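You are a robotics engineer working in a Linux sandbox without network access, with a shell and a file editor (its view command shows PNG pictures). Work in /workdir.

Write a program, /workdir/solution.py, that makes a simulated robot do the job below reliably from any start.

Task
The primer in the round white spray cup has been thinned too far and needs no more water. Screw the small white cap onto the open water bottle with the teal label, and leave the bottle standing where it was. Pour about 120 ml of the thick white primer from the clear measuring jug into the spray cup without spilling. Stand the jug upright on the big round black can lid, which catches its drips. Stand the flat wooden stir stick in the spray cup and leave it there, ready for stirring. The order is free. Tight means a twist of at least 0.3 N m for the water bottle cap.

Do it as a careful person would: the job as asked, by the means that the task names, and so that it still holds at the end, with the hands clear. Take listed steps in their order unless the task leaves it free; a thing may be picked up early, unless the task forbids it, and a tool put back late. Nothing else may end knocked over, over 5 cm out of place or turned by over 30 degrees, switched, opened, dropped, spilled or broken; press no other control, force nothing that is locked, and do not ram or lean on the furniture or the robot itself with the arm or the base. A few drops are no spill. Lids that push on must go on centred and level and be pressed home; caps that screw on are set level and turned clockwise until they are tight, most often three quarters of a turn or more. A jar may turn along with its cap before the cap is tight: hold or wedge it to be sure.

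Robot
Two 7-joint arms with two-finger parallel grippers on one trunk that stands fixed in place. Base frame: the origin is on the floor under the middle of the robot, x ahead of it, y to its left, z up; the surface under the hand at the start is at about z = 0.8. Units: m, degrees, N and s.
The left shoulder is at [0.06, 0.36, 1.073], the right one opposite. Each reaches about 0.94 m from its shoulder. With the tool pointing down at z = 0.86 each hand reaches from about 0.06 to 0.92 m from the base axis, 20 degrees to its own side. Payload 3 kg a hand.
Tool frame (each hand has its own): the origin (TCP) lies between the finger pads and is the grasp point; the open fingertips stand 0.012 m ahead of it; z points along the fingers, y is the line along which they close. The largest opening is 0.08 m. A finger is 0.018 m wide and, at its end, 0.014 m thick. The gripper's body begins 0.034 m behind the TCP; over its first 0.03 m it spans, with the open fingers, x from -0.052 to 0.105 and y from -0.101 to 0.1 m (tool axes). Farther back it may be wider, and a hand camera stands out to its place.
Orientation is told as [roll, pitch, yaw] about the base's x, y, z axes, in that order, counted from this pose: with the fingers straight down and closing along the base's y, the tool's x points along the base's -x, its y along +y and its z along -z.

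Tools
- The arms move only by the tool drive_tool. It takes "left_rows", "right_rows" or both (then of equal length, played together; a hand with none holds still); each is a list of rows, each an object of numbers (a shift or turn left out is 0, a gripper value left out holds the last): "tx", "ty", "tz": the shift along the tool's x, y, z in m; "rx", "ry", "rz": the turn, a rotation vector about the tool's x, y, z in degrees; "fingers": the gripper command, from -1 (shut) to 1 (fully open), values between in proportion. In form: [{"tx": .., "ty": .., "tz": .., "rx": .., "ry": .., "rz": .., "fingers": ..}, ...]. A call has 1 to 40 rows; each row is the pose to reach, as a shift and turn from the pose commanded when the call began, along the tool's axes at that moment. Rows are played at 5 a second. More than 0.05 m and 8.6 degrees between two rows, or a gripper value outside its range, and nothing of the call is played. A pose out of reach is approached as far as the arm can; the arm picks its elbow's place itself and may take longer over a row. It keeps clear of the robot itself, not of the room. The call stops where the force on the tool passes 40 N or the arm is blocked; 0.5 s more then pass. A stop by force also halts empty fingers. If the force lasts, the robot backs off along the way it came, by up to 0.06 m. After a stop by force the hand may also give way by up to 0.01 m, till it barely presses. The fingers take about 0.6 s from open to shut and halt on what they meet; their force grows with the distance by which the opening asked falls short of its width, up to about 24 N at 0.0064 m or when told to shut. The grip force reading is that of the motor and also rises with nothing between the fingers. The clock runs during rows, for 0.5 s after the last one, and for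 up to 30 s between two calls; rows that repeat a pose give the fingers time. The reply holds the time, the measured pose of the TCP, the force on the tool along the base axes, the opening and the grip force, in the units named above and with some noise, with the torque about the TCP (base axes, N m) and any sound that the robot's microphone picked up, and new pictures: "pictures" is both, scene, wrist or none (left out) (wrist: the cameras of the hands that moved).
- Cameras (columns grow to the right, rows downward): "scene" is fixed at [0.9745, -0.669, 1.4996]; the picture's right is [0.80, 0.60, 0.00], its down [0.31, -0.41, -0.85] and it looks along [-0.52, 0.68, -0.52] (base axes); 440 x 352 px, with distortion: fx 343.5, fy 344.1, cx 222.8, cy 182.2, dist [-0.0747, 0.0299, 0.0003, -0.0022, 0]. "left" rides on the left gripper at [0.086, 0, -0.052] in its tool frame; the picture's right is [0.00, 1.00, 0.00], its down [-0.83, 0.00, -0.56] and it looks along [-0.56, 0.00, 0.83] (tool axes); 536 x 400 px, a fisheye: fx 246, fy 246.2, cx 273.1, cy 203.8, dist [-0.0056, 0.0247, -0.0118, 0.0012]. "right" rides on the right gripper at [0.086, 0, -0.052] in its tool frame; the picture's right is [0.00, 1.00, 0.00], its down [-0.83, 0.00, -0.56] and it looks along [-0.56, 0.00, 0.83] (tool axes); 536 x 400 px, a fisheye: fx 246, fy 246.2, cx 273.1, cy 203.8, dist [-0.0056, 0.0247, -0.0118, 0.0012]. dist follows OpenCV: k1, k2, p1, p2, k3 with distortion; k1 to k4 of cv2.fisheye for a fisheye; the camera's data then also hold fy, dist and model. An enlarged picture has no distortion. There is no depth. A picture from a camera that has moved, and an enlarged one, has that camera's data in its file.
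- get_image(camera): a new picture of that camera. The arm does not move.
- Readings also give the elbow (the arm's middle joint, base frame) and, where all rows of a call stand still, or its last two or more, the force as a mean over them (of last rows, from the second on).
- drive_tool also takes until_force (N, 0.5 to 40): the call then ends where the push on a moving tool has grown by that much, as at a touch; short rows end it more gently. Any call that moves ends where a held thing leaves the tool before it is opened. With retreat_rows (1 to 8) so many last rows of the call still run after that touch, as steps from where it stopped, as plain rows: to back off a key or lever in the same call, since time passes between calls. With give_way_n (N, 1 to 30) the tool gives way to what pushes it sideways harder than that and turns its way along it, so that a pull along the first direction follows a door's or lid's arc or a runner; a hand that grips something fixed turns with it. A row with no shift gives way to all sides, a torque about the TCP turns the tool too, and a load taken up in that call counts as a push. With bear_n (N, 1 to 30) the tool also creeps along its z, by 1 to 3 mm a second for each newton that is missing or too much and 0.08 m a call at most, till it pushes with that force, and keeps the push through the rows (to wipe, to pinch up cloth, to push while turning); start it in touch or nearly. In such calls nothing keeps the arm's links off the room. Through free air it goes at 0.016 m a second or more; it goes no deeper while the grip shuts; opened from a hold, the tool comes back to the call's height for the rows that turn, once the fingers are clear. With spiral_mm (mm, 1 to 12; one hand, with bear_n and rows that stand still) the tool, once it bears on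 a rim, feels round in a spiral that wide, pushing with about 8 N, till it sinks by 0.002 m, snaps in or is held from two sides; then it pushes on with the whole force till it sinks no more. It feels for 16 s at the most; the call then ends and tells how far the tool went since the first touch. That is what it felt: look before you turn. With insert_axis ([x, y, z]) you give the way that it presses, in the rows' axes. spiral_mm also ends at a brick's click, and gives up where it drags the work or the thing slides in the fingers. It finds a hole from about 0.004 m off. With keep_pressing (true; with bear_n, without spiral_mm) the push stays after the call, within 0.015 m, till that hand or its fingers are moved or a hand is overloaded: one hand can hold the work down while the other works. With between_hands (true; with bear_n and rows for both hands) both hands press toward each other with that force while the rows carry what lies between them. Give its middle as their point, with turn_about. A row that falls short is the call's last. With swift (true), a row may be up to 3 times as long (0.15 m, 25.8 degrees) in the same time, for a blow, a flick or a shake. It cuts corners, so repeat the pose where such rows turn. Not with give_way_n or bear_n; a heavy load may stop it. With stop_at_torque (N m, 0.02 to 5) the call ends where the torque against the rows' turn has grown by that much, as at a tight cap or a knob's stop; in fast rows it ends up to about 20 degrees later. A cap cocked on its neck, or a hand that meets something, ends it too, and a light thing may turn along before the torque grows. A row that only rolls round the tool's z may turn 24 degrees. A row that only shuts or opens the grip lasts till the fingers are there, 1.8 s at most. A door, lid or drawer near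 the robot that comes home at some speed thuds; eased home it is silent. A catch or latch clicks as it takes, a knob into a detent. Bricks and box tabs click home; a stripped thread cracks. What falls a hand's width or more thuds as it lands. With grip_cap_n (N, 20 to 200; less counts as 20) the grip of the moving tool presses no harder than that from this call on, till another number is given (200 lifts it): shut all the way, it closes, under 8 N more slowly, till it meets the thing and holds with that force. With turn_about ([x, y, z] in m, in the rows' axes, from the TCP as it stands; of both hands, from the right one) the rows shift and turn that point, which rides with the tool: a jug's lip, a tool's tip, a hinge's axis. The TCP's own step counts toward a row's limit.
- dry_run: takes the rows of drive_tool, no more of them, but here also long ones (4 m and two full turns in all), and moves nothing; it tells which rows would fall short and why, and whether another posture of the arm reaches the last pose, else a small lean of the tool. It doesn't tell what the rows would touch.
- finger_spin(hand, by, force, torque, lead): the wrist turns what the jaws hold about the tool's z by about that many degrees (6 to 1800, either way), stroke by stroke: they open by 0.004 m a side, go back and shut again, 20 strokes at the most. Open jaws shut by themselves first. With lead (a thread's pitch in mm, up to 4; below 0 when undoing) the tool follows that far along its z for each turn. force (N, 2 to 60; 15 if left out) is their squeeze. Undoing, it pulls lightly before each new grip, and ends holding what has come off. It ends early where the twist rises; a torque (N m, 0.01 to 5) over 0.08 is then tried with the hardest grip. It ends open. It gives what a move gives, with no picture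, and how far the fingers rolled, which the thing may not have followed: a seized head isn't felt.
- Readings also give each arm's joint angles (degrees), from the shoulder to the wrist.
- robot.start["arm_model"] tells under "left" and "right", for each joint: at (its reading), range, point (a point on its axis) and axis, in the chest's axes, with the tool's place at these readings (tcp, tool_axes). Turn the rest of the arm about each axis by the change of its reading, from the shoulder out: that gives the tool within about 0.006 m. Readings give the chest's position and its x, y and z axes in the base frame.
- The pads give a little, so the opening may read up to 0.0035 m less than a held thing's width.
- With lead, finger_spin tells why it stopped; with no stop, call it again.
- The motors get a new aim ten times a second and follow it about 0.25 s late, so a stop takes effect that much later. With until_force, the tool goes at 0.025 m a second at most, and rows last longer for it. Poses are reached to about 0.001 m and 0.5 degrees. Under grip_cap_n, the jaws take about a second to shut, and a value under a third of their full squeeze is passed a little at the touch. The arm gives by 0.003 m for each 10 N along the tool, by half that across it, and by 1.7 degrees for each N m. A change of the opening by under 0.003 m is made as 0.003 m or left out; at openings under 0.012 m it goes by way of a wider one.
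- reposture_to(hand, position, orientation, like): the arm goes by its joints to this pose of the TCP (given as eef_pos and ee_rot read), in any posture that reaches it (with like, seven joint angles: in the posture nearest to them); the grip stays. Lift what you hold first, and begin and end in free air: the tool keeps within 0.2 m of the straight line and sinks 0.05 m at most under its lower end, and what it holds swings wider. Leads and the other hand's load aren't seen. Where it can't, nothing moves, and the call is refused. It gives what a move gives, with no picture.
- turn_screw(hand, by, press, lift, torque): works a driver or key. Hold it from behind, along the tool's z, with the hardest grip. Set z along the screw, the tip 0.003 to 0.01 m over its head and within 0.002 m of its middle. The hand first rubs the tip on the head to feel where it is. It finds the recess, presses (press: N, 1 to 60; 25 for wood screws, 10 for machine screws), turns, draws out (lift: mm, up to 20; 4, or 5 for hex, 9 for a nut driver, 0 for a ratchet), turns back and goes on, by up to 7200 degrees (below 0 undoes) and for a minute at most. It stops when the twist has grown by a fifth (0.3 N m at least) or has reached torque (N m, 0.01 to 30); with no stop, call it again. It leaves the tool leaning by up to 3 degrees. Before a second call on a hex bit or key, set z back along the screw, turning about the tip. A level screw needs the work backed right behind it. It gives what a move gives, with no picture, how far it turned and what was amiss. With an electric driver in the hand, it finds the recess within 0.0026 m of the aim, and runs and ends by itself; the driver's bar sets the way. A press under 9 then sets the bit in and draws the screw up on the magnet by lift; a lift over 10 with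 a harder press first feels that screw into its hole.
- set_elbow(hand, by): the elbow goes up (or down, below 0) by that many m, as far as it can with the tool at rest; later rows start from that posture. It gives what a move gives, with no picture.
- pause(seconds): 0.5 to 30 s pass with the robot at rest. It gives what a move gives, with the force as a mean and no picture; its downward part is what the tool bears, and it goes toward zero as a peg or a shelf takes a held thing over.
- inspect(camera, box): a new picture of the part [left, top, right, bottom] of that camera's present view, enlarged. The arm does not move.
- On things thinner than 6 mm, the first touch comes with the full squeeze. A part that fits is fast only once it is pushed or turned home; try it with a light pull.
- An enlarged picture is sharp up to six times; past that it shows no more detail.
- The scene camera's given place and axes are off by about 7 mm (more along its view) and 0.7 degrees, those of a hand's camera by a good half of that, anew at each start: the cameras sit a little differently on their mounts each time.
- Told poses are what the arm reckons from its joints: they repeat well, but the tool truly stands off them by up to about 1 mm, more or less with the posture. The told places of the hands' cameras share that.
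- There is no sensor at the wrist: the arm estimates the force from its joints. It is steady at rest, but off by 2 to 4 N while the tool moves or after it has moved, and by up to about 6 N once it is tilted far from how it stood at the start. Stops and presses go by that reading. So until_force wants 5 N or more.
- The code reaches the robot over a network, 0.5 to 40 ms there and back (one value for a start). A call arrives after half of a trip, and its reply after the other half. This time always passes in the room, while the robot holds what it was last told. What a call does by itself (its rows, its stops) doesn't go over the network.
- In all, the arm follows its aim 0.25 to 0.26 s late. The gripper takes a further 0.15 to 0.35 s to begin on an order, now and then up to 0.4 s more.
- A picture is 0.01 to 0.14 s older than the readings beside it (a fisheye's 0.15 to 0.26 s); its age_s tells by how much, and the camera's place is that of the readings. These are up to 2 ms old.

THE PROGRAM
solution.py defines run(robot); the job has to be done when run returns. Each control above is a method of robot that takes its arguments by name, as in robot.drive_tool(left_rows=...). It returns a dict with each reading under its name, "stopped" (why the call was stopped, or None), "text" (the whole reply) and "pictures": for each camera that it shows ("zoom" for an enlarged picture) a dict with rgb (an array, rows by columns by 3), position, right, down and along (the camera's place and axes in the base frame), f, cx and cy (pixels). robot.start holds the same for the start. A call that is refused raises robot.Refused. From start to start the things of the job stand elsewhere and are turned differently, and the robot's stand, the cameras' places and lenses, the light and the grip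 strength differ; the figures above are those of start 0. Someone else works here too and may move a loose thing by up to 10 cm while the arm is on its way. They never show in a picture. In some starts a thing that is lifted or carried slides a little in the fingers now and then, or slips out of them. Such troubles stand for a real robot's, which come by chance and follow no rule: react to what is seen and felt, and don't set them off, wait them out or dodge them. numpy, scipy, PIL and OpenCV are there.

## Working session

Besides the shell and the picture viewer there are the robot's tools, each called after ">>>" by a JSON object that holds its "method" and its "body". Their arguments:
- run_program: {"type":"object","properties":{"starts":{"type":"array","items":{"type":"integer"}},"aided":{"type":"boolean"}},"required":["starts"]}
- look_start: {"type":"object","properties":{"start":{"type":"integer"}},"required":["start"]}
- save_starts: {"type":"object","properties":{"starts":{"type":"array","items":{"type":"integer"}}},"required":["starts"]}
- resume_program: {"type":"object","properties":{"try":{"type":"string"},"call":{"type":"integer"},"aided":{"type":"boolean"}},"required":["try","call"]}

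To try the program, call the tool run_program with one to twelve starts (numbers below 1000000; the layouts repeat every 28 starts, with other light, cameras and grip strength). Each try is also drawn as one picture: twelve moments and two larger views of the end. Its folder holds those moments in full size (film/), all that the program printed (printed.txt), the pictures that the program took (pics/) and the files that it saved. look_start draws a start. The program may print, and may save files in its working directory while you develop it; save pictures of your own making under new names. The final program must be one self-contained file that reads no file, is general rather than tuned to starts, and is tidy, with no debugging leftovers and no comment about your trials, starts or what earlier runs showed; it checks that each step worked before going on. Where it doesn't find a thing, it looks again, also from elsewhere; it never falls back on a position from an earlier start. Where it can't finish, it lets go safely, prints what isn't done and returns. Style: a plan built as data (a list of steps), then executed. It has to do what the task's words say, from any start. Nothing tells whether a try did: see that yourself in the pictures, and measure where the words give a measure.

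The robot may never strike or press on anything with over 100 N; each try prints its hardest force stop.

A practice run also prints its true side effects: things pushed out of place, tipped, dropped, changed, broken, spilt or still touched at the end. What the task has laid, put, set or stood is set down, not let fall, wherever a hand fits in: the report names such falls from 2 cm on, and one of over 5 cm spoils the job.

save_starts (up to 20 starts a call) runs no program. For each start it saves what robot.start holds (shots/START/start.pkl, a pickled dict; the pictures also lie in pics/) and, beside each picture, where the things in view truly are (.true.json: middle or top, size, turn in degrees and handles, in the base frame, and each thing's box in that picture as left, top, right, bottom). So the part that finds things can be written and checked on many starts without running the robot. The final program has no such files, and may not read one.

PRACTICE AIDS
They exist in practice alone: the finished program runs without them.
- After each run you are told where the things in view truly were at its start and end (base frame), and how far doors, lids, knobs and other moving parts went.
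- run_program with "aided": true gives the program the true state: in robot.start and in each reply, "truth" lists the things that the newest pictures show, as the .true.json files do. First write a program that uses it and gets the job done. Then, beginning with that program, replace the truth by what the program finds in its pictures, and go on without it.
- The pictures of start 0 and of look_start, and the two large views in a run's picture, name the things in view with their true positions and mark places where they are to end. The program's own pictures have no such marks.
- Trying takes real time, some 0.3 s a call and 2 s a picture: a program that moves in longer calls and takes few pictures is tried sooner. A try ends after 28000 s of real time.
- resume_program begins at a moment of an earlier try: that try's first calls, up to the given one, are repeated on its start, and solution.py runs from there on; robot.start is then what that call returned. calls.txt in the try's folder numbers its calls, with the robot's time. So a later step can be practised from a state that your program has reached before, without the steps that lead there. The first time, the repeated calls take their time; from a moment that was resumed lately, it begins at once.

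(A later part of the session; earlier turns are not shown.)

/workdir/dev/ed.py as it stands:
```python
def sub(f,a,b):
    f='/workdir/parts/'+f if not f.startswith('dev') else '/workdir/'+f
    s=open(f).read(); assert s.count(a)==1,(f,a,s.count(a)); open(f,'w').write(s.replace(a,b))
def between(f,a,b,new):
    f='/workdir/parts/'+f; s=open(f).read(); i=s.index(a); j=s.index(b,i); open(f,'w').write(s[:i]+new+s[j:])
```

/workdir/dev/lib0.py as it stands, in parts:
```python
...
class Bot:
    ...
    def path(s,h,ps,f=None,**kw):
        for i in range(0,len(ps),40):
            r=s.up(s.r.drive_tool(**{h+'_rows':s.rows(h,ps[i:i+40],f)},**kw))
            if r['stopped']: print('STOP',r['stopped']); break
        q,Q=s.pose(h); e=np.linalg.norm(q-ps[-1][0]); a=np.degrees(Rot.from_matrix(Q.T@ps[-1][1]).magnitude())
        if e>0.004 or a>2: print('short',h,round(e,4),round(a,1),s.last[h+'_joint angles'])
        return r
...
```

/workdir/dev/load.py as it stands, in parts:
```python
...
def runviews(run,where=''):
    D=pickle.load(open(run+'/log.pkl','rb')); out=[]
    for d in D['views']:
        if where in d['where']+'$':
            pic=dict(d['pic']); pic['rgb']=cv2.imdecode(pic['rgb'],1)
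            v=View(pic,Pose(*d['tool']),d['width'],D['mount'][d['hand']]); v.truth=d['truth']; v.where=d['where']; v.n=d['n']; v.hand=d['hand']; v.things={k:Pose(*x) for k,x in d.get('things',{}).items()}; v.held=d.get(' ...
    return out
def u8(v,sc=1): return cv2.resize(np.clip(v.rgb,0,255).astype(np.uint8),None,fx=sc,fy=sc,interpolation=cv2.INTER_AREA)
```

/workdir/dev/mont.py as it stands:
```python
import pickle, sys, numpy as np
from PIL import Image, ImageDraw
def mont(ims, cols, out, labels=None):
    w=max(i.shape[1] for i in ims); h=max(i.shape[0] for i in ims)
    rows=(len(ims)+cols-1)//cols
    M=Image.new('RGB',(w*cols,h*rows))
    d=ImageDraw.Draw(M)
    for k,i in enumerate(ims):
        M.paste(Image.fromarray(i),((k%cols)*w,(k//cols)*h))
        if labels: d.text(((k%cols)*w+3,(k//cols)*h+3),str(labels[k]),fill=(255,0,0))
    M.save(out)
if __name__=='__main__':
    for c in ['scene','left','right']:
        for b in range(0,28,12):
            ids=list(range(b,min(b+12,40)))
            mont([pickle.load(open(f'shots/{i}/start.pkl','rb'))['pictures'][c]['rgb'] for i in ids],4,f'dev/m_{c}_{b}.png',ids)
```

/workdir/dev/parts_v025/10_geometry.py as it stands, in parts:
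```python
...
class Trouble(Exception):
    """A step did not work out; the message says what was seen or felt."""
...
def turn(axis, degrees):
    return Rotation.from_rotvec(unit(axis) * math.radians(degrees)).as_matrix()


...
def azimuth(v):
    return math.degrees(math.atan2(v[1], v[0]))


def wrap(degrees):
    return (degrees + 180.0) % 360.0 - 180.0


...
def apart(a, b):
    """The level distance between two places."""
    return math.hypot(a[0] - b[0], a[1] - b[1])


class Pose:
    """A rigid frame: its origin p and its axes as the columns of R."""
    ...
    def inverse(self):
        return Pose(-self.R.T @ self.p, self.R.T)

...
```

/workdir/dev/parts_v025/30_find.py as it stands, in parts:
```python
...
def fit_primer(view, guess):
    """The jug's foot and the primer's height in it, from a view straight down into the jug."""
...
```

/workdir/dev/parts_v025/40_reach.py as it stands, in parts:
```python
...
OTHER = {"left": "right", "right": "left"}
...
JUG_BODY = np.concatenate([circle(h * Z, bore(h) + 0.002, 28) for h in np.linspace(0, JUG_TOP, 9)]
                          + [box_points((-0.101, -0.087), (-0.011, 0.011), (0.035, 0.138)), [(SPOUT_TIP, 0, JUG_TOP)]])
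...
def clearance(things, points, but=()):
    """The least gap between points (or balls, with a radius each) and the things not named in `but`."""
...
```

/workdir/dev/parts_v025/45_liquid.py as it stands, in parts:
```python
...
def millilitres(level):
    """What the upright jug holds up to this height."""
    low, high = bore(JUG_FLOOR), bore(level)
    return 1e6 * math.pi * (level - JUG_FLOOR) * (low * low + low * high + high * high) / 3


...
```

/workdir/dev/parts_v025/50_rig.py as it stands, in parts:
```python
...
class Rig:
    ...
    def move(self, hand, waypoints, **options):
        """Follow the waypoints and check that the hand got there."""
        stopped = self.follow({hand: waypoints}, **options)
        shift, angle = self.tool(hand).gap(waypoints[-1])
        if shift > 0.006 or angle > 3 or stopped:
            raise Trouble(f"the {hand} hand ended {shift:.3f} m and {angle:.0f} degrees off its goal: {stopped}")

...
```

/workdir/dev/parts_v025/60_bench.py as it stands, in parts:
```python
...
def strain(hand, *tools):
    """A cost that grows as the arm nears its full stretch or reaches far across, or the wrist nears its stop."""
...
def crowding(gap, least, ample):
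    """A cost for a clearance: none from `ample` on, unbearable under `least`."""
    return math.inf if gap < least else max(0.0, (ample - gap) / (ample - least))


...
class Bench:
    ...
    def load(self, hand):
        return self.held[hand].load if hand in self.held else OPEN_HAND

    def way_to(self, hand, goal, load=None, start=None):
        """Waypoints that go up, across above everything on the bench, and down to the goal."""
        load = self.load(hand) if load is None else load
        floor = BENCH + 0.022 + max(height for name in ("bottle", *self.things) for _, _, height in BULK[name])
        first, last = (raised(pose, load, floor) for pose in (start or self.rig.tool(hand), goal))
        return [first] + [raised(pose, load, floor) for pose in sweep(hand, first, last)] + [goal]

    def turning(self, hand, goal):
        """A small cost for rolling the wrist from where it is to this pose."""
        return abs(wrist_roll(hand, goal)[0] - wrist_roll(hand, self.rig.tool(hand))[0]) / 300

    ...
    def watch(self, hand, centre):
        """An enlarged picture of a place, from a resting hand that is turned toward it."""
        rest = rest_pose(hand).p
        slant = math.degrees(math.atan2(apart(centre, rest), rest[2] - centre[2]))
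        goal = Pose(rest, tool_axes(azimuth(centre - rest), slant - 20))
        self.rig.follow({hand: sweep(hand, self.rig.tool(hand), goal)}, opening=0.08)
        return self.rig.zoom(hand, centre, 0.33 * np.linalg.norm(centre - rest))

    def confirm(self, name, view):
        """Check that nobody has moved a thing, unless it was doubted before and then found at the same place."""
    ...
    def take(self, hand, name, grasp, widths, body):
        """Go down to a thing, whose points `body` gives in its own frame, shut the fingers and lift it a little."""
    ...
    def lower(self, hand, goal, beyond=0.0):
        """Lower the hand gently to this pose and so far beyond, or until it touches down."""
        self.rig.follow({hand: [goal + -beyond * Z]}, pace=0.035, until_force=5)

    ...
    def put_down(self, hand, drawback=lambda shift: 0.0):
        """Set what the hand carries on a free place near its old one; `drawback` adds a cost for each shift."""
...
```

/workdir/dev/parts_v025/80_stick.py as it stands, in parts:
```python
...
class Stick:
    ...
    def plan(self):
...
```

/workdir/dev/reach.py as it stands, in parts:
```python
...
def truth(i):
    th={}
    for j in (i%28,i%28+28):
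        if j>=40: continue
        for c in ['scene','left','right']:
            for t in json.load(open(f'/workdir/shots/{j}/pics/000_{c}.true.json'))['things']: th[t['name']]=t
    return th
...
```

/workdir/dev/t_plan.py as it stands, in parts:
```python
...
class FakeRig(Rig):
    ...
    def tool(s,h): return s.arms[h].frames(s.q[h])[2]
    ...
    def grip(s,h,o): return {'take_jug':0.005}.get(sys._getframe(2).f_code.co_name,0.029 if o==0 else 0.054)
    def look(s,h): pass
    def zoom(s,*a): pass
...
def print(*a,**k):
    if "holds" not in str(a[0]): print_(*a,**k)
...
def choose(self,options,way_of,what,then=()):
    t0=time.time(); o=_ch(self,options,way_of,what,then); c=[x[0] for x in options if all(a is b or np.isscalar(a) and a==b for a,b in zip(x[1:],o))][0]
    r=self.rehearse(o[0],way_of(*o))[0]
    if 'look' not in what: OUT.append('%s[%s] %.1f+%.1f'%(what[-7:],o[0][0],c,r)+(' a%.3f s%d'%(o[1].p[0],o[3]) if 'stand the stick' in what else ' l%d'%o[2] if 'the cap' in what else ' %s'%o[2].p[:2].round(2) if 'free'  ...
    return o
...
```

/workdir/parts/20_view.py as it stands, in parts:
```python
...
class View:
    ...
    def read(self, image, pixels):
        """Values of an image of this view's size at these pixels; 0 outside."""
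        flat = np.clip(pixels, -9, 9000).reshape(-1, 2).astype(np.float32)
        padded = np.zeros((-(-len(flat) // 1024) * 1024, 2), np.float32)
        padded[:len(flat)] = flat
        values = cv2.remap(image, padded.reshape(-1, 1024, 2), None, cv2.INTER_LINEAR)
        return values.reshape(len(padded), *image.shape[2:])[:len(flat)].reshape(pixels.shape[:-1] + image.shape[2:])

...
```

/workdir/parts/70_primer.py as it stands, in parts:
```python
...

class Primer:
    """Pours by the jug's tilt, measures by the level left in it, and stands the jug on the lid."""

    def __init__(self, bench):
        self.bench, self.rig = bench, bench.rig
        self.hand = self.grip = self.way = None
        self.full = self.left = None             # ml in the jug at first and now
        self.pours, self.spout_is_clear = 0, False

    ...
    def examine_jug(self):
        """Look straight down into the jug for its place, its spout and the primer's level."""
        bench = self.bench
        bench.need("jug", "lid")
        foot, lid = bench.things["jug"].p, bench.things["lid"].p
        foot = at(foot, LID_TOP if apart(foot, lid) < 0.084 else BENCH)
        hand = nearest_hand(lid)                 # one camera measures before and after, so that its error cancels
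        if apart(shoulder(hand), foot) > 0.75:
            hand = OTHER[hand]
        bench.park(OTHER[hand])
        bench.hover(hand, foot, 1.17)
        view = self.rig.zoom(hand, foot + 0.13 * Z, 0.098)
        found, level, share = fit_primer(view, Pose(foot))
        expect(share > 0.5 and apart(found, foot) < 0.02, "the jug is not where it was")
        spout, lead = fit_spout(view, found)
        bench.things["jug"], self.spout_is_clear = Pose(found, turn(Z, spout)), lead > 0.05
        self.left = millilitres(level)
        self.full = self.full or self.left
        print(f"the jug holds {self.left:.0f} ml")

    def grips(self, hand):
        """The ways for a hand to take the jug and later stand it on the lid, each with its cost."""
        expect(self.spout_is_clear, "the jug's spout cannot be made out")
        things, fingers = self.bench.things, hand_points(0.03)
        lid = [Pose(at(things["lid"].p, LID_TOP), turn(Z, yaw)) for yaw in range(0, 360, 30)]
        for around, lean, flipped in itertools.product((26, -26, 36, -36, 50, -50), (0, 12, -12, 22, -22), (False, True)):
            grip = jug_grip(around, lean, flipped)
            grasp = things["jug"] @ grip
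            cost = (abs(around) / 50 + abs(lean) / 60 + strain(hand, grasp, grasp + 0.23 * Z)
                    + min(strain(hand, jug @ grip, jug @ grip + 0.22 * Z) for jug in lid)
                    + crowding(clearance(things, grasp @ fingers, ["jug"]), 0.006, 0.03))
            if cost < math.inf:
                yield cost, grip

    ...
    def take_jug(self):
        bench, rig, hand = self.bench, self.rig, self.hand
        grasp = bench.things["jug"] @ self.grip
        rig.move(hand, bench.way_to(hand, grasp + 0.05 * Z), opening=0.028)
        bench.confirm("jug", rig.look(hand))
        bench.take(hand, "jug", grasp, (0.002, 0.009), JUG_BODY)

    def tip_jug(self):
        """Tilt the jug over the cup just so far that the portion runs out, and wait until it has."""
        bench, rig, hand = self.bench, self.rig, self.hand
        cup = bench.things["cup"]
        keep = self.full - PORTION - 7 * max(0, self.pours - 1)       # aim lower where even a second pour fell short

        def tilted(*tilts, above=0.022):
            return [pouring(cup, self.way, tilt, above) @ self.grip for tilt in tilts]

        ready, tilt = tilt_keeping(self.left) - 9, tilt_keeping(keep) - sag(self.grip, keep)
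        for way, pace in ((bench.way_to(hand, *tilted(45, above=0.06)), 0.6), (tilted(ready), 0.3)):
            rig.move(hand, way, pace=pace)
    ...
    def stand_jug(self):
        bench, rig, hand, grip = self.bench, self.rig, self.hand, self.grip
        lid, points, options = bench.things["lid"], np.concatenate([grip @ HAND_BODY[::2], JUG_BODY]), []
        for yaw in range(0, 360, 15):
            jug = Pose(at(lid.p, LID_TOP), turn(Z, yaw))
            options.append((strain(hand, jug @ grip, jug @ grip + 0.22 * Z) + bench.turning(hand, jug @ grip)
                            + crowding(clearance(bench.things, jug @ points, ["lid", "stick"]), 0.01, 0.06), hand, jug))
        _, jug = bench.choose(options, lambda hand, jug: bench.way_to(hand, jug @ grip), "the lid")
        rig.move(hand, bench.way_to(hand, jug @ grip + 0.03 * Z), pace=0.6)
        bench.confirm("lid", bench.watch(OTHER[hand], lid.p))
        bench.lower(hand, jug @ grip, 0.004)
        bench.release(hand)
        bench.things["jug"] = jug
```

```bash
cd /workdir; for s in 120 133 127 118; do echo == $s; grep -A1 "take_jug/take\|tip_jug [lr]\|stand_jug [lr]\|stand_jug/lower" runs/026_start$s/log.txt | grep -v "^--" | sed 's/ F \[.*\]//' | cut -c1-100 | tr '\n' ' ' | sed 's/ \([0-9]* [0-9]*s \)/\n\1/g' | cut -c1-130 | head -34; done;  python dev/t_pour2.py 026 | cut -c1-130
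```

```text
== 120
16 50s take_jug/take l [0.3787 0.215  0.9207] w 0.0284  
17 52s take_jug/take l [0.3788 0.2151 0.9167] w 0.0284  
18 54s take_jug/take l [0.3787 0.2151 0.9168] w 0.004  
19 55s take_jug/take l [0.3786 0.215  0.9472] w 0.004     inhand jug [ -6 -40  48] t1
21 56s tip_jug l [0.3796 0.2147 1.0161] w 0.0 STOP stopped in row 3 (left hand): the held thing left   inhand jug [ -6 -21 146] t0
43 109s take_jug/take l [0.3934 0.2154 0.9212] w 0.0276  
44 110s take_jug/take l [0.3927 0.2145 0.9172] w 0.0276  
45 112s take_jug/take l [0.3927 0.2144 0.9173] w 0.0044  
46 114s take_jug/take l [0.3921 0.2151 0.9471] w 0.004     inhand jug [ -6 -39  49] t1
48 121s tip_jug l [ 0.731  -0.1319  1.0462] w 0.004     inhand jug [ -6 -40  49] t44
52 126s tip_jug l [ 0.7247 -0.1291  1.0193] w 0.004     inhand jug [ -6 -39  50] t50
56 134s tip_jug l [ 0.7059 -0.1256  1.0397] w 0.004     inhand jug [ -6 -39  49] t63
59 138s tip_jug l [ 0.7041 -0.1248  1.0411] w 0.004     inhand jug [ -6 -40  50] t64
62 141s tip_jug l [ 0.7039 -0.1255  1.0408] w 0.004     inhand jug [ -6 -40  50] t64
66 158s tip_jug l [ 0.7245 -0.1288  1.0195] w 0.004     inhand jug [ -6 -40  49] t50
69 164s tip_jug l [ 0.7307 -0.13    1.0483] w 0.004     inhand jug [ -6 -39  50] t45
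72 172s stand_jug l [0.4874 0.3942 0.9573] w 0.0034     inhand jug [ -4 -40  51] t2
76 180s stand_jug/lower l [0.4865 0.3937 0.9302] w 0.0034 STOP stopped in row 23 (left hand): the fo   inhand jug [ -5 -40  50] t2
== 133
15 49s take_jug/take l [0.5399 0.0024 0.9285] w 0.0282  
16 50s take_jug/take l [0.5393 0.0034 0.9247] w 0.0282  
17 52s take_jug/take l [0.5392 0.0038 0.9248] w 0.0034  
18 53s take_jug/take l [0.5386 0.0027 0.9547] w 0.0034     inhand jug [12 40 55] t0
20 60s tip_jug l [ 0.8119 -0.0826  1.0506] w 0.0034     inhand jug [12 41 54] t45
24 65s tip_jug l [ 0.813  -0.0741  1.0244] w 0.0034     inhand jug [11 41 54] t52
28 72s tip_jug l [ 0.8165 -0.0531  1.0424] w 0.0034     inhand jug [12 42 54] t65
31 76s tip_jug l [ 0.8158 -0.0512  1.0429] w 0.0034     inhand jug [11 42 54] t65
34 79s tip_jug l [ 0.817  -0.0514  1.0437] w 0.0031     inhand jug [16 41 54] t64
38 96s tip_jug l [ 0.8126 -0.0744  1.024 ] w 0.0031     inhand jug [15 41 54] t50
41 102s tip_jug l [ 0.8114 -0.0827  1.0501] w 0.0031     inhand jug [16 41 55] t43
44 109s stand_jug l [0.5458 0.2358 0.9635] w 0.0031     inhand jug [16 40 55] t4
48 116s stand_jug/lower l [0.5461 0.2354 0.9374] w 0.0031 STOP stopped in row 21 (left hand): the fo   inhand jug [16 41 55] t4
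66 142s take_jug/take l [0.5292 0.2487 0.9357] w 0.0282  
67 143s take_jug/take l [0.5284 0.2484 0.9338] w 0.0282  
68 145s take_jug/take l [0.5282 0.2484 0.9339] w 0.0048  
69 146s take_jug/take l [0.528  0.2483 0.9636] w 0.0048     inhand jug [11 42 56] t1
71 154s tip_jug l [ 0.8265 -0.0854  1.0445] w 0.0048     inhand jug [10 43 55] t45
75 159s tip_jug l [ 0.8248 -0.0707  1.0231] w 0.0048     inhand jug [10 43 55] t57
79 167s tip_jug l [ 0.8235 -0.0586  1.0333] w 0.0048     inhand jug [10 44 55] t65
82 170s tip_jug l [ 0.823  -0.0569  1.034 ] w 0.0048     inhand jug [10 44 54] t66
87 189s tip_jug l [ 0.8246 -0.0706  1.0239] w 0.0048     inhand jug [10 43 54] t57
90 195s tip_jug l [ 0.8263 -0.0859  1.0439] w 0.0048     inhand jug [10 44 55] t45
93 203s stand_jug l [0.5474 0.2364 0.9632] w 0.0048     inhand jug [10 42 56] t1
97 210s stand_jug/lower l [0.5471 0.2344 0.9343] w 0.0048 STOP stopped in row 23 (left hand): the fo   inhand jug [11 43 56] t0 
== 127
16 55s take_jug/take l [ 0.4378 -0.0314  0.9282] w 0.0274  
17 57s take_jug/take l [ 0.4377 -0.0315  0.9256] w 0.0274  
18 58s take_jug/take l [ 0.4375 -0.0311  0.9256] w 0.005  
19 60s take_jug/take l [ 0.4373 -0.0307  0.955 ] w 0.0055     inhand jug [16 37 56] t3
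21 66s tip_jug l [ 0.6957 -0.1982  1.0538] w 0.005     inhand jug [15 39 54] t45
25 70s tip_jug l [ 0.6982 -0.1895  1.0246] w 0.005     inhand jug [15 38 54] t50
29 78s tip_jug l [ 0.7051 -0.1714  1.045 ] w 0.005     inhand jug [15 38 54] t63
32 82s tip_jug l [ 0.7054 -0.1691  1.0454] w 0.005     inhand jug [16 39 54] t64
35 85s tip_jug l [ 0.705  -0.1696  1.0452] w 0.005     inhand jug [16 39 54] t64
39 102s tip_jug l [ 0.6985 -0.19    1.0255] w 0.005     inhand jug [15 38 54] t51
42 108s tip_jug l [ 0.6948 -0.1984  1.0542] w 0.005     inhand jug [16 39 54] t45
45 116s stand_jug l [0.4543 0.2811 0.9626] w 0.005     inhand jug [20 37 58] t4
49 123s stand_jug/lower l [0.4559 0.2805 0.9407] w 0.0049 STOP stopped in row 19 (left hand): the fo   inhand jug [19 39 57] t3 
== 118
16 56s take_jug/take l [0.4838 0.0784 0.9243] w 0.0281  
17 58s take_jug/take l [0.4847 0.0789 0.9215] w 0.0281  
18 59s take_jug/take l [0.4846 0.0789 0.9216] w 0.0047  
19 61s take_jug/take l [0.485  0.0783 0.9517] w 0.0052     inhand jug [ 6 37 54] t4
21 68s tip_jug l [ 0.7113 -0.1563  1.0506] w 0.0039     inhand jug [ 7 39 54] t44
25 74s tip_jug l [ 0.7118 -0.1473  1.0257] w 0.0039     inhand jug [ 7 40 54] t51
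29 82s tip_jug l [ 0.7124 -0.1253  1.0462] w 0.0039     inhand jug [ 7 40 54] t64
32 85s tip_jug l [ 0.7126 -0.1244  1.0457] w 0.0039     inhand jug [ 7 40 54] t65
35 88s tip_jug l [ 0.7123 -0.1237  1.0467] w 0.0039     inhand jug [ 6 40 54] t65
39 105s tip_jug l [ 0.7122 -0.1475  1.0265] w 0.0039     inhand jug [ 7 41 54] t51
42 111s tip_jug l [ 0.7115 -0.1571  1.0509] w 0.0039     inhand jug [ 7 40 54] t44
45 120s stand_jug l [0.4535 0.28   0.9598] w 0.0042     inhand jug [ 9 37 57] t5
49 126s stand_jug/lower l [0.4549 0.2806 0.94  ] w 0.0031 STOP stopped in row 16 (left hand): the fo   inhand jug [ 8 40 59] t3
67 156s take_jug/take l [0.4564 0.2782 0.9331] w 0.0283  
68 158s take_jug/take l [0.4564 0.2786 0.9294] w 0.0283  
69 159s take_jug/take l [0.4564 0.2785 0.9295] w 0.0047  
70 161s take_jug/take l [0.4569 0.2789 0.9593] w 0.0047     inhand jug [ 5 39 52] t1
72 169s tip_jug l [ 0.7122 -0.1568  1.0493] w 0.0044     inhand jug [ 5 40 52] t44
76 176s tip_jug l [ 0.7123 -0.1393  1.0339] w 0.0044     inhand jug [ 5 40 52] t57
80 184s tip_jug l [ 0.7121 -0.126   1.0455] w 0.0039     inhand jug [ 6 41 52] t64
83 187s tip_jug l [ 0.7127 -0.1237  1.047 ] w 0.0039     inhand jug [ 7 40 53] t65
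88 206s tip_jug l [ 0.7119 -0.1398  1.0336] w 0.0039     inhand jug [ 6 40 52] t56
91 212s tip_jug l [ 0.7122 -0.1565  1.0514] w 0.0039     inhand jug [ 7 40 52] t44
94 220s stand_jug l [0.4541 0.2806 0.9592] w 0.0029     inhand jug [ 6 40 55] t4
98 227s stand_jug/lower l [0.4553 0.281  0.9366] w 0.0029 STOP stopped in row 18 (left hand): the fo   inhand jug [ 7 40 55] t4 
026_114 r around -26 lean -22 flip 1 tilt 67.89 338 -> 224 = 114 overtilt  0.24 sag 0.36 F 37.5 0.0042 down 10.0 T [0.21, 0.46, 0.
026_118 l around -26 lean -12 flip 1 tilt 66.44 363 -> 255 = 108 overtilt  0.06 sag 0.68 F 24.4 0.0039 down 10.4 T [0.26, 0.02, 0.
026_118 l around -26 lean -12 flip 1 tilt 66.83 255 -> 235 =  20 overtilt  0.71 sag 0.61 F 25.4 0.0039 down 6.8 T [0.08, -0.03, 0.
026_120 l around  26 lean   0 flip 0 tilt 63.98 407 -> 412 =  -5 overtilt -4.93 sag 1.48 F 32.7 0.004 down 5.2 T [0.19, 0.08, 0.14
026_122 l around -26 lean  -0 flip 1 tilt 65.80 376 -> 257 = 119 overtilt  0.59 sag 0.92 F 22.6 0.0045 down 2.6 T [0.2, 0.0, -0.08
026_127 l around -26 lean -22 flip 1 tilt 64.44 404 -> 278 = 126 overtilt  0.89 sag 0.56 F 26.9 0.005 down 7.0 T [0.09, -0.32, 0.2
026_133 l around -37 lean -22 flip 1 tilt 66.46 369 -> 265 = 104 overtilt -0.48 sag 0.52 F 37.0 0.0031 down 4.9 T [-0.01, -0.16, 0
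026_133 l around -50 lean -22 flip 1 tilt 66.36 265 -> 247 =  18 overtilt  0.55 sag 0.45 F 36.9 0.0048 down 0.5 T [-0.15, -0.08, 0
```

```bash
cd /workdir; cat > dev/t_b.py <<'E'
exec(open('/workdir/dev/load.py').read())
ims=[]
for s in (127,118,120,114):
    V=[v for v in runviews('runs/026_start%d'%s) if v.held and v.hand in v.held]
    V=[v for v in V if v.opening>0.002]
    first=[v for v in V if 'take' in v.where][-1 if s==120 else 0]
    V=[v for v in V if v.n>=first.n]
    pick=[V[0],V[1],[v for v in V if v.where=='tip_jug'][3],[v for v in V if v.where=='stand_jug'][0]]
    ims+= [u8(v) for v in pick]
mont(ims,4,'dev/v.png')
E
python dev/t_b.py
```

```text
(no output)
```

View /workdir/dev/v.png

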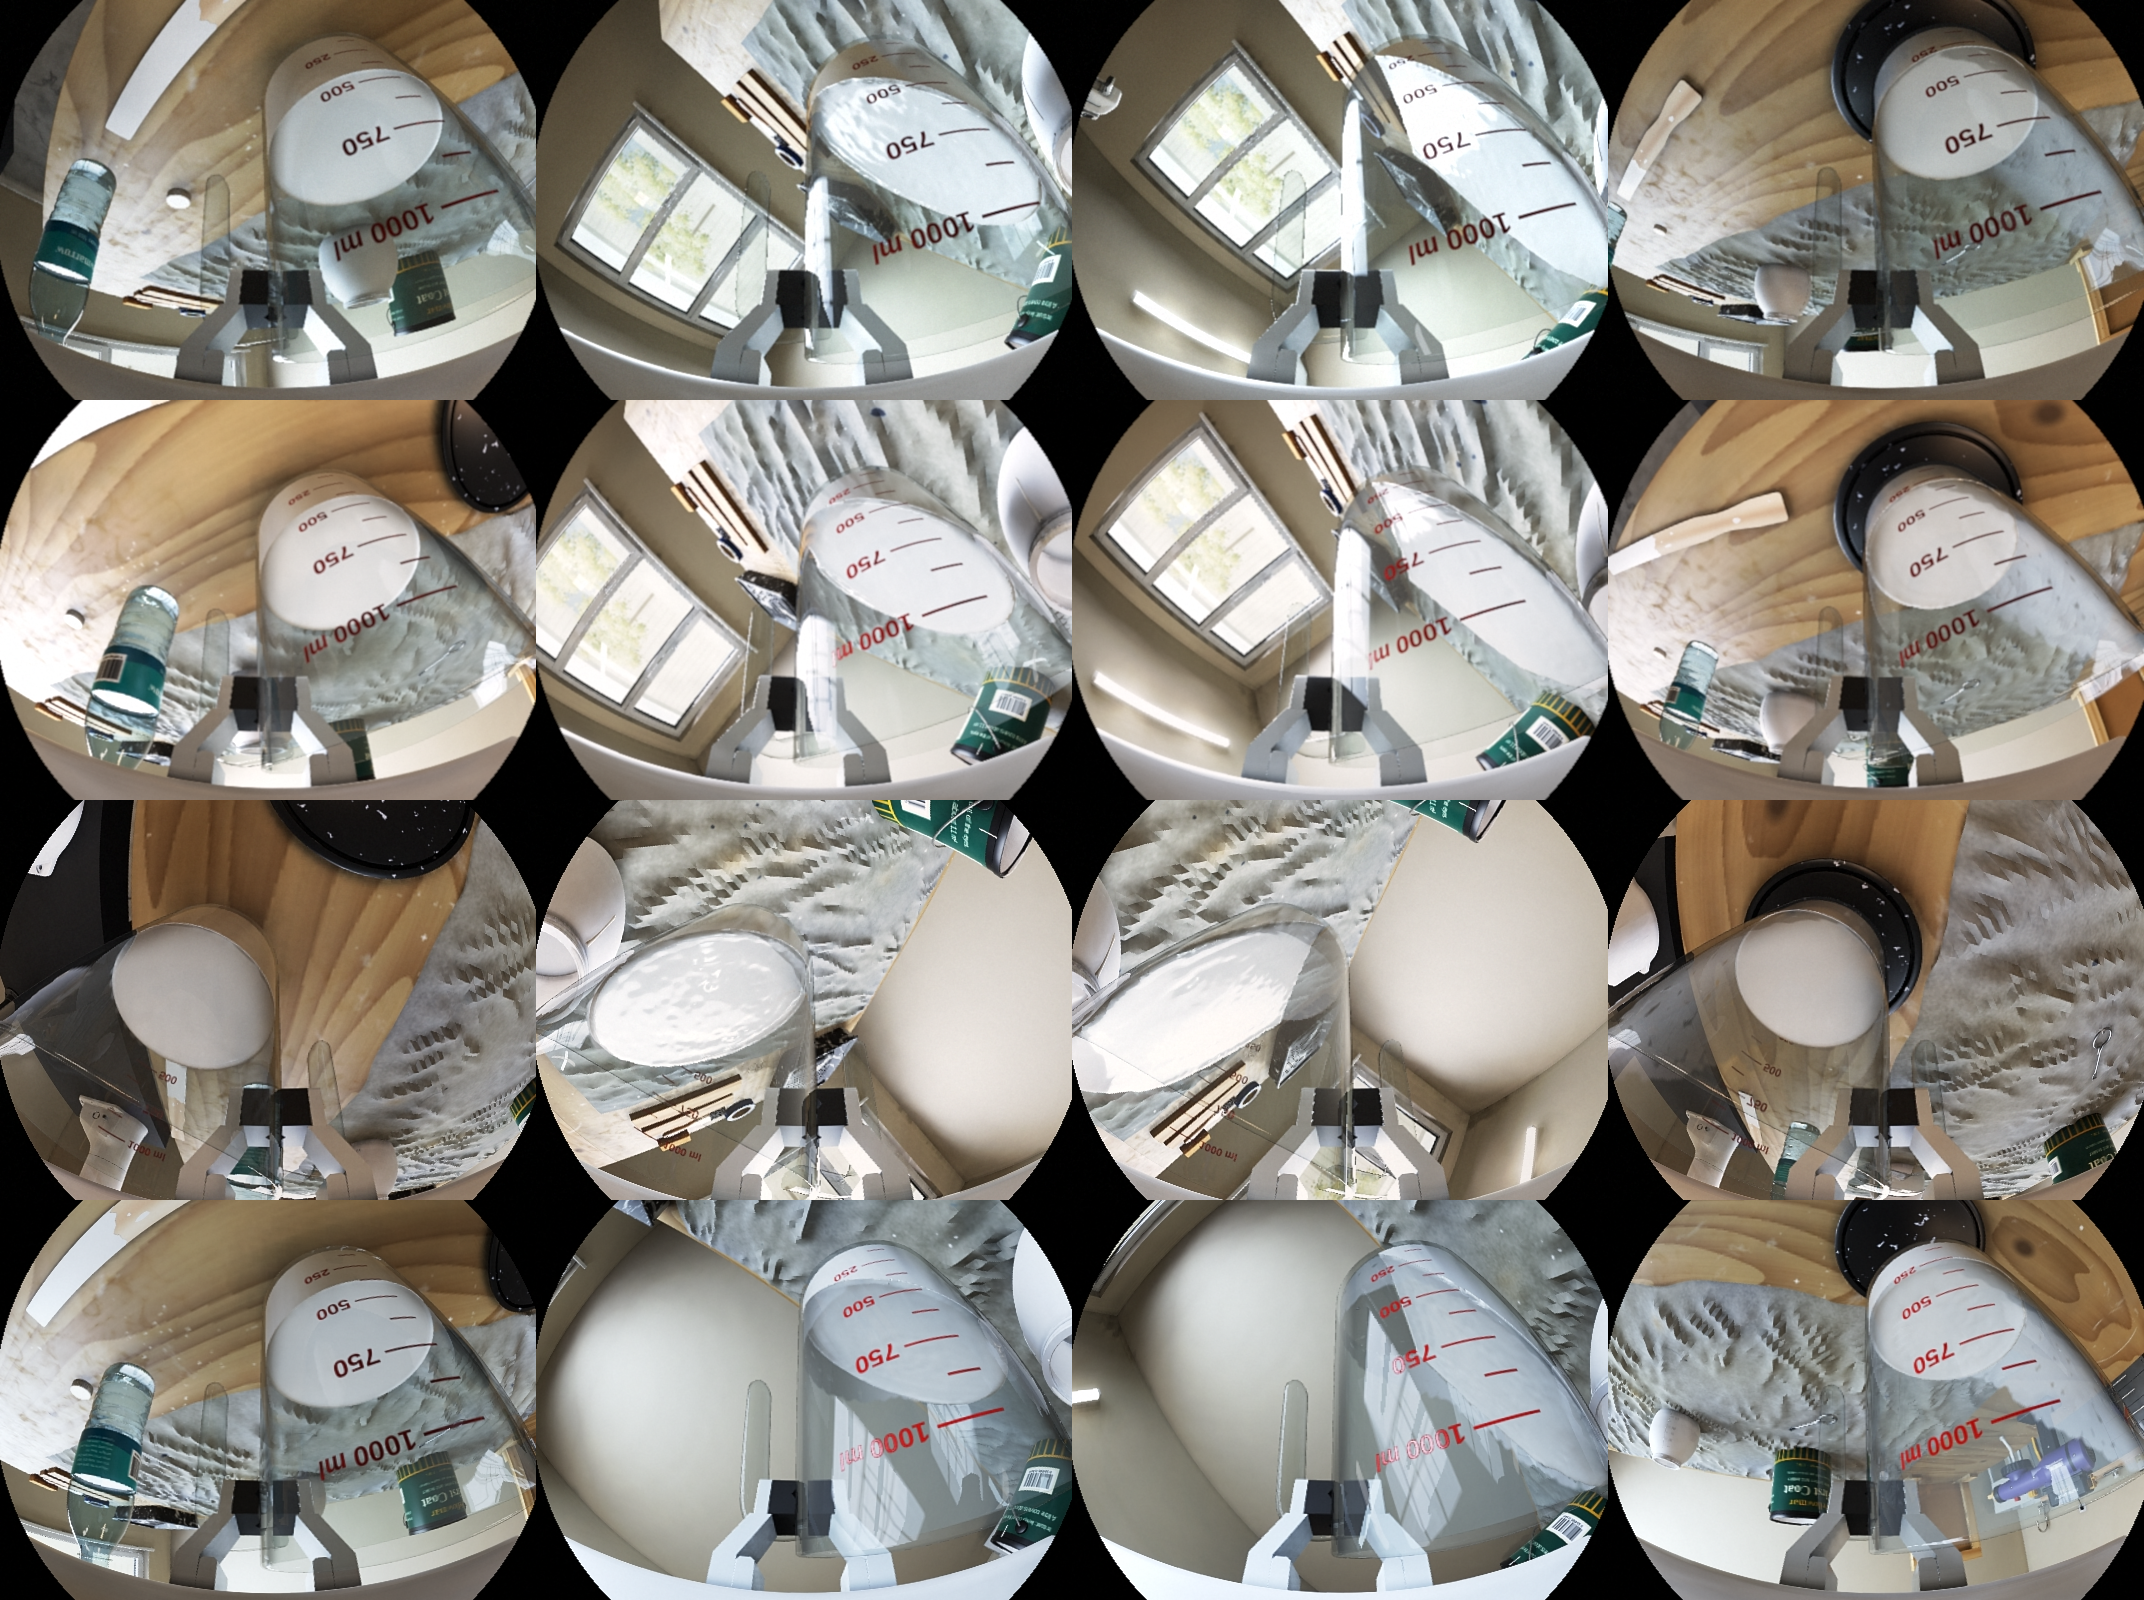

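```bash
cd /workdir; cat > dev/t_b.py <<'E'
exec(open('/workdir/dev/load.py').read())
import re
for run in sorted(glob.glob('runs/026_*')):
    A=runviews(run); out=[]
    for v in A:
        if v.held and v.hand in v.held and v.opening>0.002 and v.where in('take_jug/take',):
            pre=[u for u in A if u.n<v.n and u.where=='take_jug'][-1]
            ex=[u for u in A if u.n<v.n and u.where=='examine_jug'][-1]
            stood=pre.things['jug']; J=v.tool@Pose(*v.held[v.hand][1:]).inverse()@stood
            f0,l0,s0=fit_primer(ex,stood); f1,l1,s1=fit_primer(pre,stood); f2,l2,s2=fit_primer(v,J)
            t=v.truth['measuring jug']['centre']
            print(run[5:],'level %.1f pre %+.1f (%.2f) lifted %+.1f (%.2f) xy %.1f'%(1000*l0,1000*(l1-l0),s1,1000*(l2-l0),s2,1000*apart(f2,J.p)),'true dz %.1f'%(1000*(t[2]-0.0725-J.p[2])))
for run in sorted(glob.glob('runs/02[05]_*')):
    A=runviews(run); out=[]
    for pre in [u for u in A if u.where=='take_jug']:
        ex=[u for u in A if u.n<pre.n and u.where=='examine_jug'][-1]; stood=pre.things['jug']
        f0,l0,s0=fit_primer(ex,stood); f1,l1,s1=fit_primer(pre,stood)
        out.append('%+.1f (%.2f)'%(1000*(l1-l0),s1))
    print(run[5:],*out,end='; ')
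E
python dev/t_b.py; echo; cat dev/t_plan.py
```

```text
026_start114 level 46.3 pre +0.6 (0.84) lifted -1.0 (0.79) xy 1.5 true dz -0.6
026_start118 level 49.3 pre +0.1 (0.87) lifted -4.2 (0.56) xy 6.3 true dz -2.3
026_start118 level 36.1 pre +0.8 (0.90) lifted -1.1 (0.80) xy 3.1 true dz -0.0
026_start120 level 54.6 pre -0.4 (0.92) lifted -1.0 (0.83) xy 1.9 true dz -0.5
026_start120 level 55.2 pre +0.6 (0.84) lifted -3.3 (0.81) xy 0.2 true dz -1.8
026_start122 level 50.9 pre +0.3 (0.76) lifted -0.4 (0.81) xy 0.9 true dz 0.1
026_start127 level 54.3 pre +0.4 (0.90) lifted -2.7 (0.62) xy 4.2 true dz -1.8
026_start133 level 50.1 pre -0.4 (0.87) lifted -0.9 (0.86) xy 1.1 true dz -0.6
026_start133 level 37.5 pre +4.2 (0.76) lifted +1.2 (0.53) xy 1.2 true dz 0.3
020_start112 +0.8 (0.99); 020_start113 +0.3 (0.70); 020_start114 -0.3 (0.84) +1.6 (0.69); 020_start115 +0.5 (0.94); 020_start116 -0.6 (0.75); 020_start117 -0.5 (0.93); 020_start118 +0.3 (0.83) +1.2 (0.61); 020_start119 +1.7 (0.82); 020_start120 +0.0 (0.77); 020_start121 +0.4 (0.84); 020_start122 +0.5 (0.79) -1.0 (0.91); 020_start123 +0.4 (0.66); 025_start124 +0.3 (0.88); 025_start125 -2.4 (0.77); 025_start126 +0.0 (0.71) -1.9 (0.77); 025_start127 -0.0 (0.89) +1.2 (0.46) +1.4 (0.44); 025_start128 +0.0 (0.84); 025_start129 +0.4 (0.75); 025_start130 -0.8 (0.65); 025_start131 -0.3 (0.71); 025_start132 +0.1 (0.78); 025_start133 -0.2 (0.88) +1.4 (0.94); 025_start134 -0.7 (0.97); 025_start135 -1.8 (0.66); 
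# offline planning test with a fake rig that tracks by the arm model
exec(open('/workdir/dev/t_spot.py').read().split("if __name__")[0])
from reach import truth
class FakeRig(Rig):
    def __init__(s,S):
        chest=Pose(S['chest position'],np.transpose(S['chest axes'])); s.arms={h:Arm(h,S['arm_model'][h],chest) for h in SIDES}
        s.q={h:np.radians(S[h+'_joint angles']) for h in SIDES}; s.state={}; s.w={h:0.08 for h in SIDES}; s.mount={h:np.zeros(6) for h in SIDES}
    def tool(s,h): return s.arms[h].frames(s.q[h])[2]
    def joints(s,h): return s.q[h]
    def opening(s,h): return s.w[h]
    def can_follow(s,w): return True
    def follow(s,paths,pace=1,opening=None,settle=2,**o):
        for h,w in paths.items():
            for p in paced(s.tool(h),w):
                q=s.arms[h].track(s.q[h],p)
                if q is None: OUT.append('SHORT '+sys._getframe(1).f_code.co_name+'<'+sys._getframe(2).f_code.co_name); return 'short'
                s.q[h]=q
    def call(s,name,**a):
        if name=='reposture_to': s.q[a['hand']]=np.radians(a['like']); s.follow({a['hand']:[Pose(a['position'],DOWN)]}); OUT.append('repo')
        if name=='finger_spin': CAPPED.append(1)
        if 'spiral_mm' in a: s.follow({'right':[s.tool('right')+0.004*Z]})
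        return {'stopped':'torque asked','fingers rolled':250}
    def grip(s,h,o): return {'take_jug':0.005}.get(sys._getframe(2).f_code.co_name,0.029 if o==0 else 0.054)
    def look(s,h): pass
    def zoom(s,*a): pass
def say(*a): pass
OUT=[]; LEVEL=[0.047]
fit_round=lambda v,n,g:(g,0 if g.p[2]>0.9 and not CAPPED else 1); CAPPED=[]; refit=lambda v,n,g:(g,1); fit_primer=lambda v,g:(g.p,LEVEL[0],1); fit_neck=lambda v,g,s=0:(g,1); fit_stick=lambda v,g:(g,1); fit_held_cap=lambda v:(np.array([0,0,.0128]),1)
ring_contrast=lambda v,c,a,b:(1 if a<b else FLIP.pop() if FLIP else 0); FLIP=[]; fit_cup=lambda v,g:(g,1); fit_held_stick=lambda v,g:(g,1); spot_stood_stick=lambda a,v,c:1
print_=print
def print(*a,**k):
    if "holds" not in str(a[0]): print_(*a,**k)
def fakebench(i):
    S=pickle.load(open(f'shots/{i}/start.pkl','rb')); T=truth(i); j=Bench.__new__(Bench); j.rig=FakeRig(S); j.rest_joints={}; j.held={}; j.doubted={}
    j.things={n:tpose(T,n) for n in NM if NM[n] in T}
    j.things['cap']=j.things['lid']+(-0.01,-0.53,0); x0=j.things['cap'].p[0]
    j.survey=lambda:expect(False,'survey wanted'); j.is_bare=lambda p:x0-0.11<p[0]<x0+0.075
    for h in SIDES:
        j.rig.follow({h:sweep(h,j.rig.tool(h),rest_pose(h))}); j.rest_joints[h]=j.rig.q[h]
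    return j
_ch=Bench.choose
def choose(self,options,way_of,what,then=()):
    t0=time.time(); o=_ch(self,options,way_of,what,then); c=[x[0] for x in options if all(a is b or np.isscalar(a) and a==b for a,b in zip(x[1:],o))][0]
    r=self.rehearse(o[0],way_of(*o))[0]
    if 'look' not in what: OUT.append('%s[%s] %.1f+%.1f'%(what[-7:],o[0][0],c,r)+(' a%.3f s%d'%(o[1].p[0],o[3]) if 'stand the stick' in what else ' l%d'%o[2] if 'the cap' in what else ' %s'%o[2].p[:2].round(2) if 'free' in what else '')+(' %.0fs'%(time.time()-t0) if time.time()-t0>3 else ''))
    return o
Bench.choose=choose
if __name__=='__main__':
  for i in map(int,sys.argv[1:]):
    j=fakebench(i); FLIP[:]=[1]*int(os.environ.get("FLIP",0)); OUT.clear(); CAPPED.clear(); t0=time.time()
    fit_spout=lambda v,f:(yaw_of(j.things['jug']),1)
    plan=make_plan(j)
    for step in plan[:1]+plan[2:]:
        if os.environ.get('CAP') and step is not plan[2]:
            j.things['jug']=j.things['lid']; continue
        try:
            for a in [step.look,*step.actions,step.look]: a()
        except Trouble as e:
            OUT.append('FAIL '+a.__name__+' '+str(e)); j.held={}
            for h in SIDES: j.rig.q[h]=j.rest_joints[h]
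    print(i,' | '.join(OUT),'%.0fs'%(time.time()-t0),flush=True)
```

```bash
cd /workdir; python - <<'E'
import sys; sys.path.insert(0,'dev')
from ed import *
sub('70_primer.py','(26, -26, 36, -36, 50, -50)','(26, -26, 51, -51)')
sub('70_primer.py','''class Primer:''','''def hanging(jug):
    """The jug a little above this place, tilted so that it hangs below the fingers and does not pry them open."""
    return jug @ Pose((0.05, 0, 0.03), turn(Y, 25)) @ Pose(-0.05 * X)


class Primer:''')
sub('70_primer.py','''        self.hand = self.grip = self.way = None
''','''        self.hand = self.grip = self.way = self.level = None
''')
sub('70_primer.py','found, level, share = fit_primer(view, Pose(foot))','found, self.level, share = fit_primer(view, Pose(foot))')
sub('70_primer.py','self.left = millilitres(level)','self.left = millilitres(self.level)')
sub('70_primer.py','''        bench.take(hand, "jug", grasp, (0.002, 0.009), JUG_BODY)
''','''        bench.take(hand, "jug", grasp, (0.002, 0.009), JUG_BODY)
        self.check_hold()
        rig.move(hand, bench.way_to(hand, grasp)[:1], pace=0.6)
        self.check_hold()

    def check_hold(self):
        """Set the upright jug down again if the primer's surface shows that it has slid in the fingers."""
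        rig, hand = self.rig, self.hand
        _, level, share = fit_primer(rig.look(hand), rig.tool(hand) @ self.grip.inverse())
        if share > 0.5 and level < self.level - 0.01:
            self.bench.put_down(hand)
            raise Trouble("the jug slid in the fingers and was set down again")
''')
between('70_primer.py','''            options.append((strain(hand, jug @ grip, jug @ grip + 0.22 * Z) + bench.turning''','''        bench.lower(hand, jug @ grip, 0.004)''','''            gap = min(clearance(bench.things, pose @ points, ["lid", "stick"]) for pose in (jug, hanging(jug)))
            cost = strain(hand, jug @ grip, hanging(jug) @ grip, hanging(jug) @ grip + 0.19 * Z)
            options.append((cost + bench.turning(hand, jug @ grip) + crowding(gap, 0.01, 0.06), hand, jug))
        _, jug = bench.choose(options, lambda hand, jug: bench.way_to(hand, hanging(jug) @ grip) + [jug @ grip], "the lid")
        rig.move(hand, bench.way_to(hand, hanging(jug) @ grip), pace=0.6)
        bench.confirm("lid", bench.watch(OTHER[hand], lid.p))
        rig.move(hand, [jug @ grip + 0.03 * Z], pace=0.4)
''')
sub('dev/t_plan.py',"else ' l%d'%o[2]","else ' ar%.0f le%.0f'%(wrap(azimuth(o[1].p)-180),np.degrees(np.arcsin(o[1].R[2,0]))) if what=='pour' else ' l%d'%o[2]")
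sub('dev/t_plan.py',"    def zoom(s,*a): pass","    def zoom(s,*a): return type('V',(),{'hide':lambda *a:0})()")
sub('dev/t_plan.py',"    for step in plan[:1]+plan[2:]:","    for step in plan[:1]+([] if os.environ.get('POUR') else plan[2:]):")
E
(POUR=1 python dev/t_plan.py $(seq 0 13) > dev/p0.txt 2>&1 &  POUR=1 python dev/t_plan.py $(seq 14 27) > dev/p1.txt 2>&1; wait); cat dev/p0.txt dev/p1.txt | cut -c1-200
```

```text
0 pour[l] 1.6+0.0 ar26 le-22 | the lid[l] 0.1+0.0 | repo 1s
1 pour[r] 1.1+0.0 ar-26 le0 | FAIL stand_jug no hand finds a way to the lid 2s
2 pour[r] 1.6+0.0 ar-26 le-22 | the lid[r] 0.7+0.0 | repo 1s
3 pour[l] 0.5+0.0 ar26 le0 | the lid[l] 0.0+0.0 | repo 1s
4 pour[r] 1.0+0.0 ar26 le0 | the lid[r] 1.3+0.0 | repo 2s
5 pour[l] 0.5+0.0 ar-26 le0 | the lid[l] 0.1+0.0 | repo 2s
6 pour[l] 0.9+0.0 ar-26 le-12 | the lid[l] 0.0+0.0 | repo 1s
7 pour[r] 0.9+0.0 ar26 le-12 | the lid[r] 0.7+0.0 1s
8 pour[l] 0.7+0.0 ar26 le0 | the lid[l] 0.1+0.0 | repo 1s
9 pour[l] 0.7+0.0 ar26 le0 | the lid[l] 0.4+0.0 | repo 2s
10 pour[l] 0.5+0.0 ar-26 le0 | the lid[l] 0.1+0.1 | repo 1s
11 pour[r] 0.7+0.0 ar26 le0 | the lid[r] 0.4+0.0 1s
12 pour[l] 0.5+0.0 ar-26 le0 | the lid[l] 0.0+0.0 | repo 1s
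13 pour[l] 1.0+0.0 ar26 le-22 | the lid[l] 0.3+0.0 | repo 1s
14 pour[r] 2.6+0.0 ar51 le-22 | the lid[r] 0.9+0.0 1s
15 pour[l] 1.5+0.0 ar-26 le-22 | the lid[l] 0.2+0.0 | repo 2s
16 pour[r] 1.1+0.0 ar-26 le-22 | the lid[r] 0.1+0.0 | repo 1s
17 pour[l] 0.5+0.0 ar26 le0 | the lid[l] 0.1+0.0 | repo 2s
18 pour[r] 0.7+0.0 ar26 le0 | the lid[r] 0.8+0.0 | repo 1s
19 pour[l] 0.5+0.0 ar26 le0 | the lid[l] 0.1+0.0 | repo 1s
20 pour[l] 0.5+0.0 ar26 le0 | the lid[l] 0.1+0.0 | repo 2s
21 pour[l] 1.8+0.0 ar-51 le-22 | the lid[l] 0.0+0.0 | repo 1s
22 pour[l] 0.6+0.0 ar-26 le0 | the lid[l] 0.1+0.0 | repo 1s
23 pour[l] 0.7+0.0 ar-26 le-12 | the lid[l] 0.1+0.0 | repo 1s
24 pour[l] 0.9+0.0 ar-26 le-22 | the lid[l] 0.4+0.0 | repo 1s
25 pour[r] 1.0+0.0 ar-26 le-12 | the lid[r] 0.4+0.0 | repo 1s
26 pour[r] 2.1+0.0 ar26 le-22 | the lid[r] 1.6+0.0 | repo 1s
27 pour[l] 1.3+0.0 ar26 le-22 | the lid[l] 0.0+0.0 | repo 1s
```

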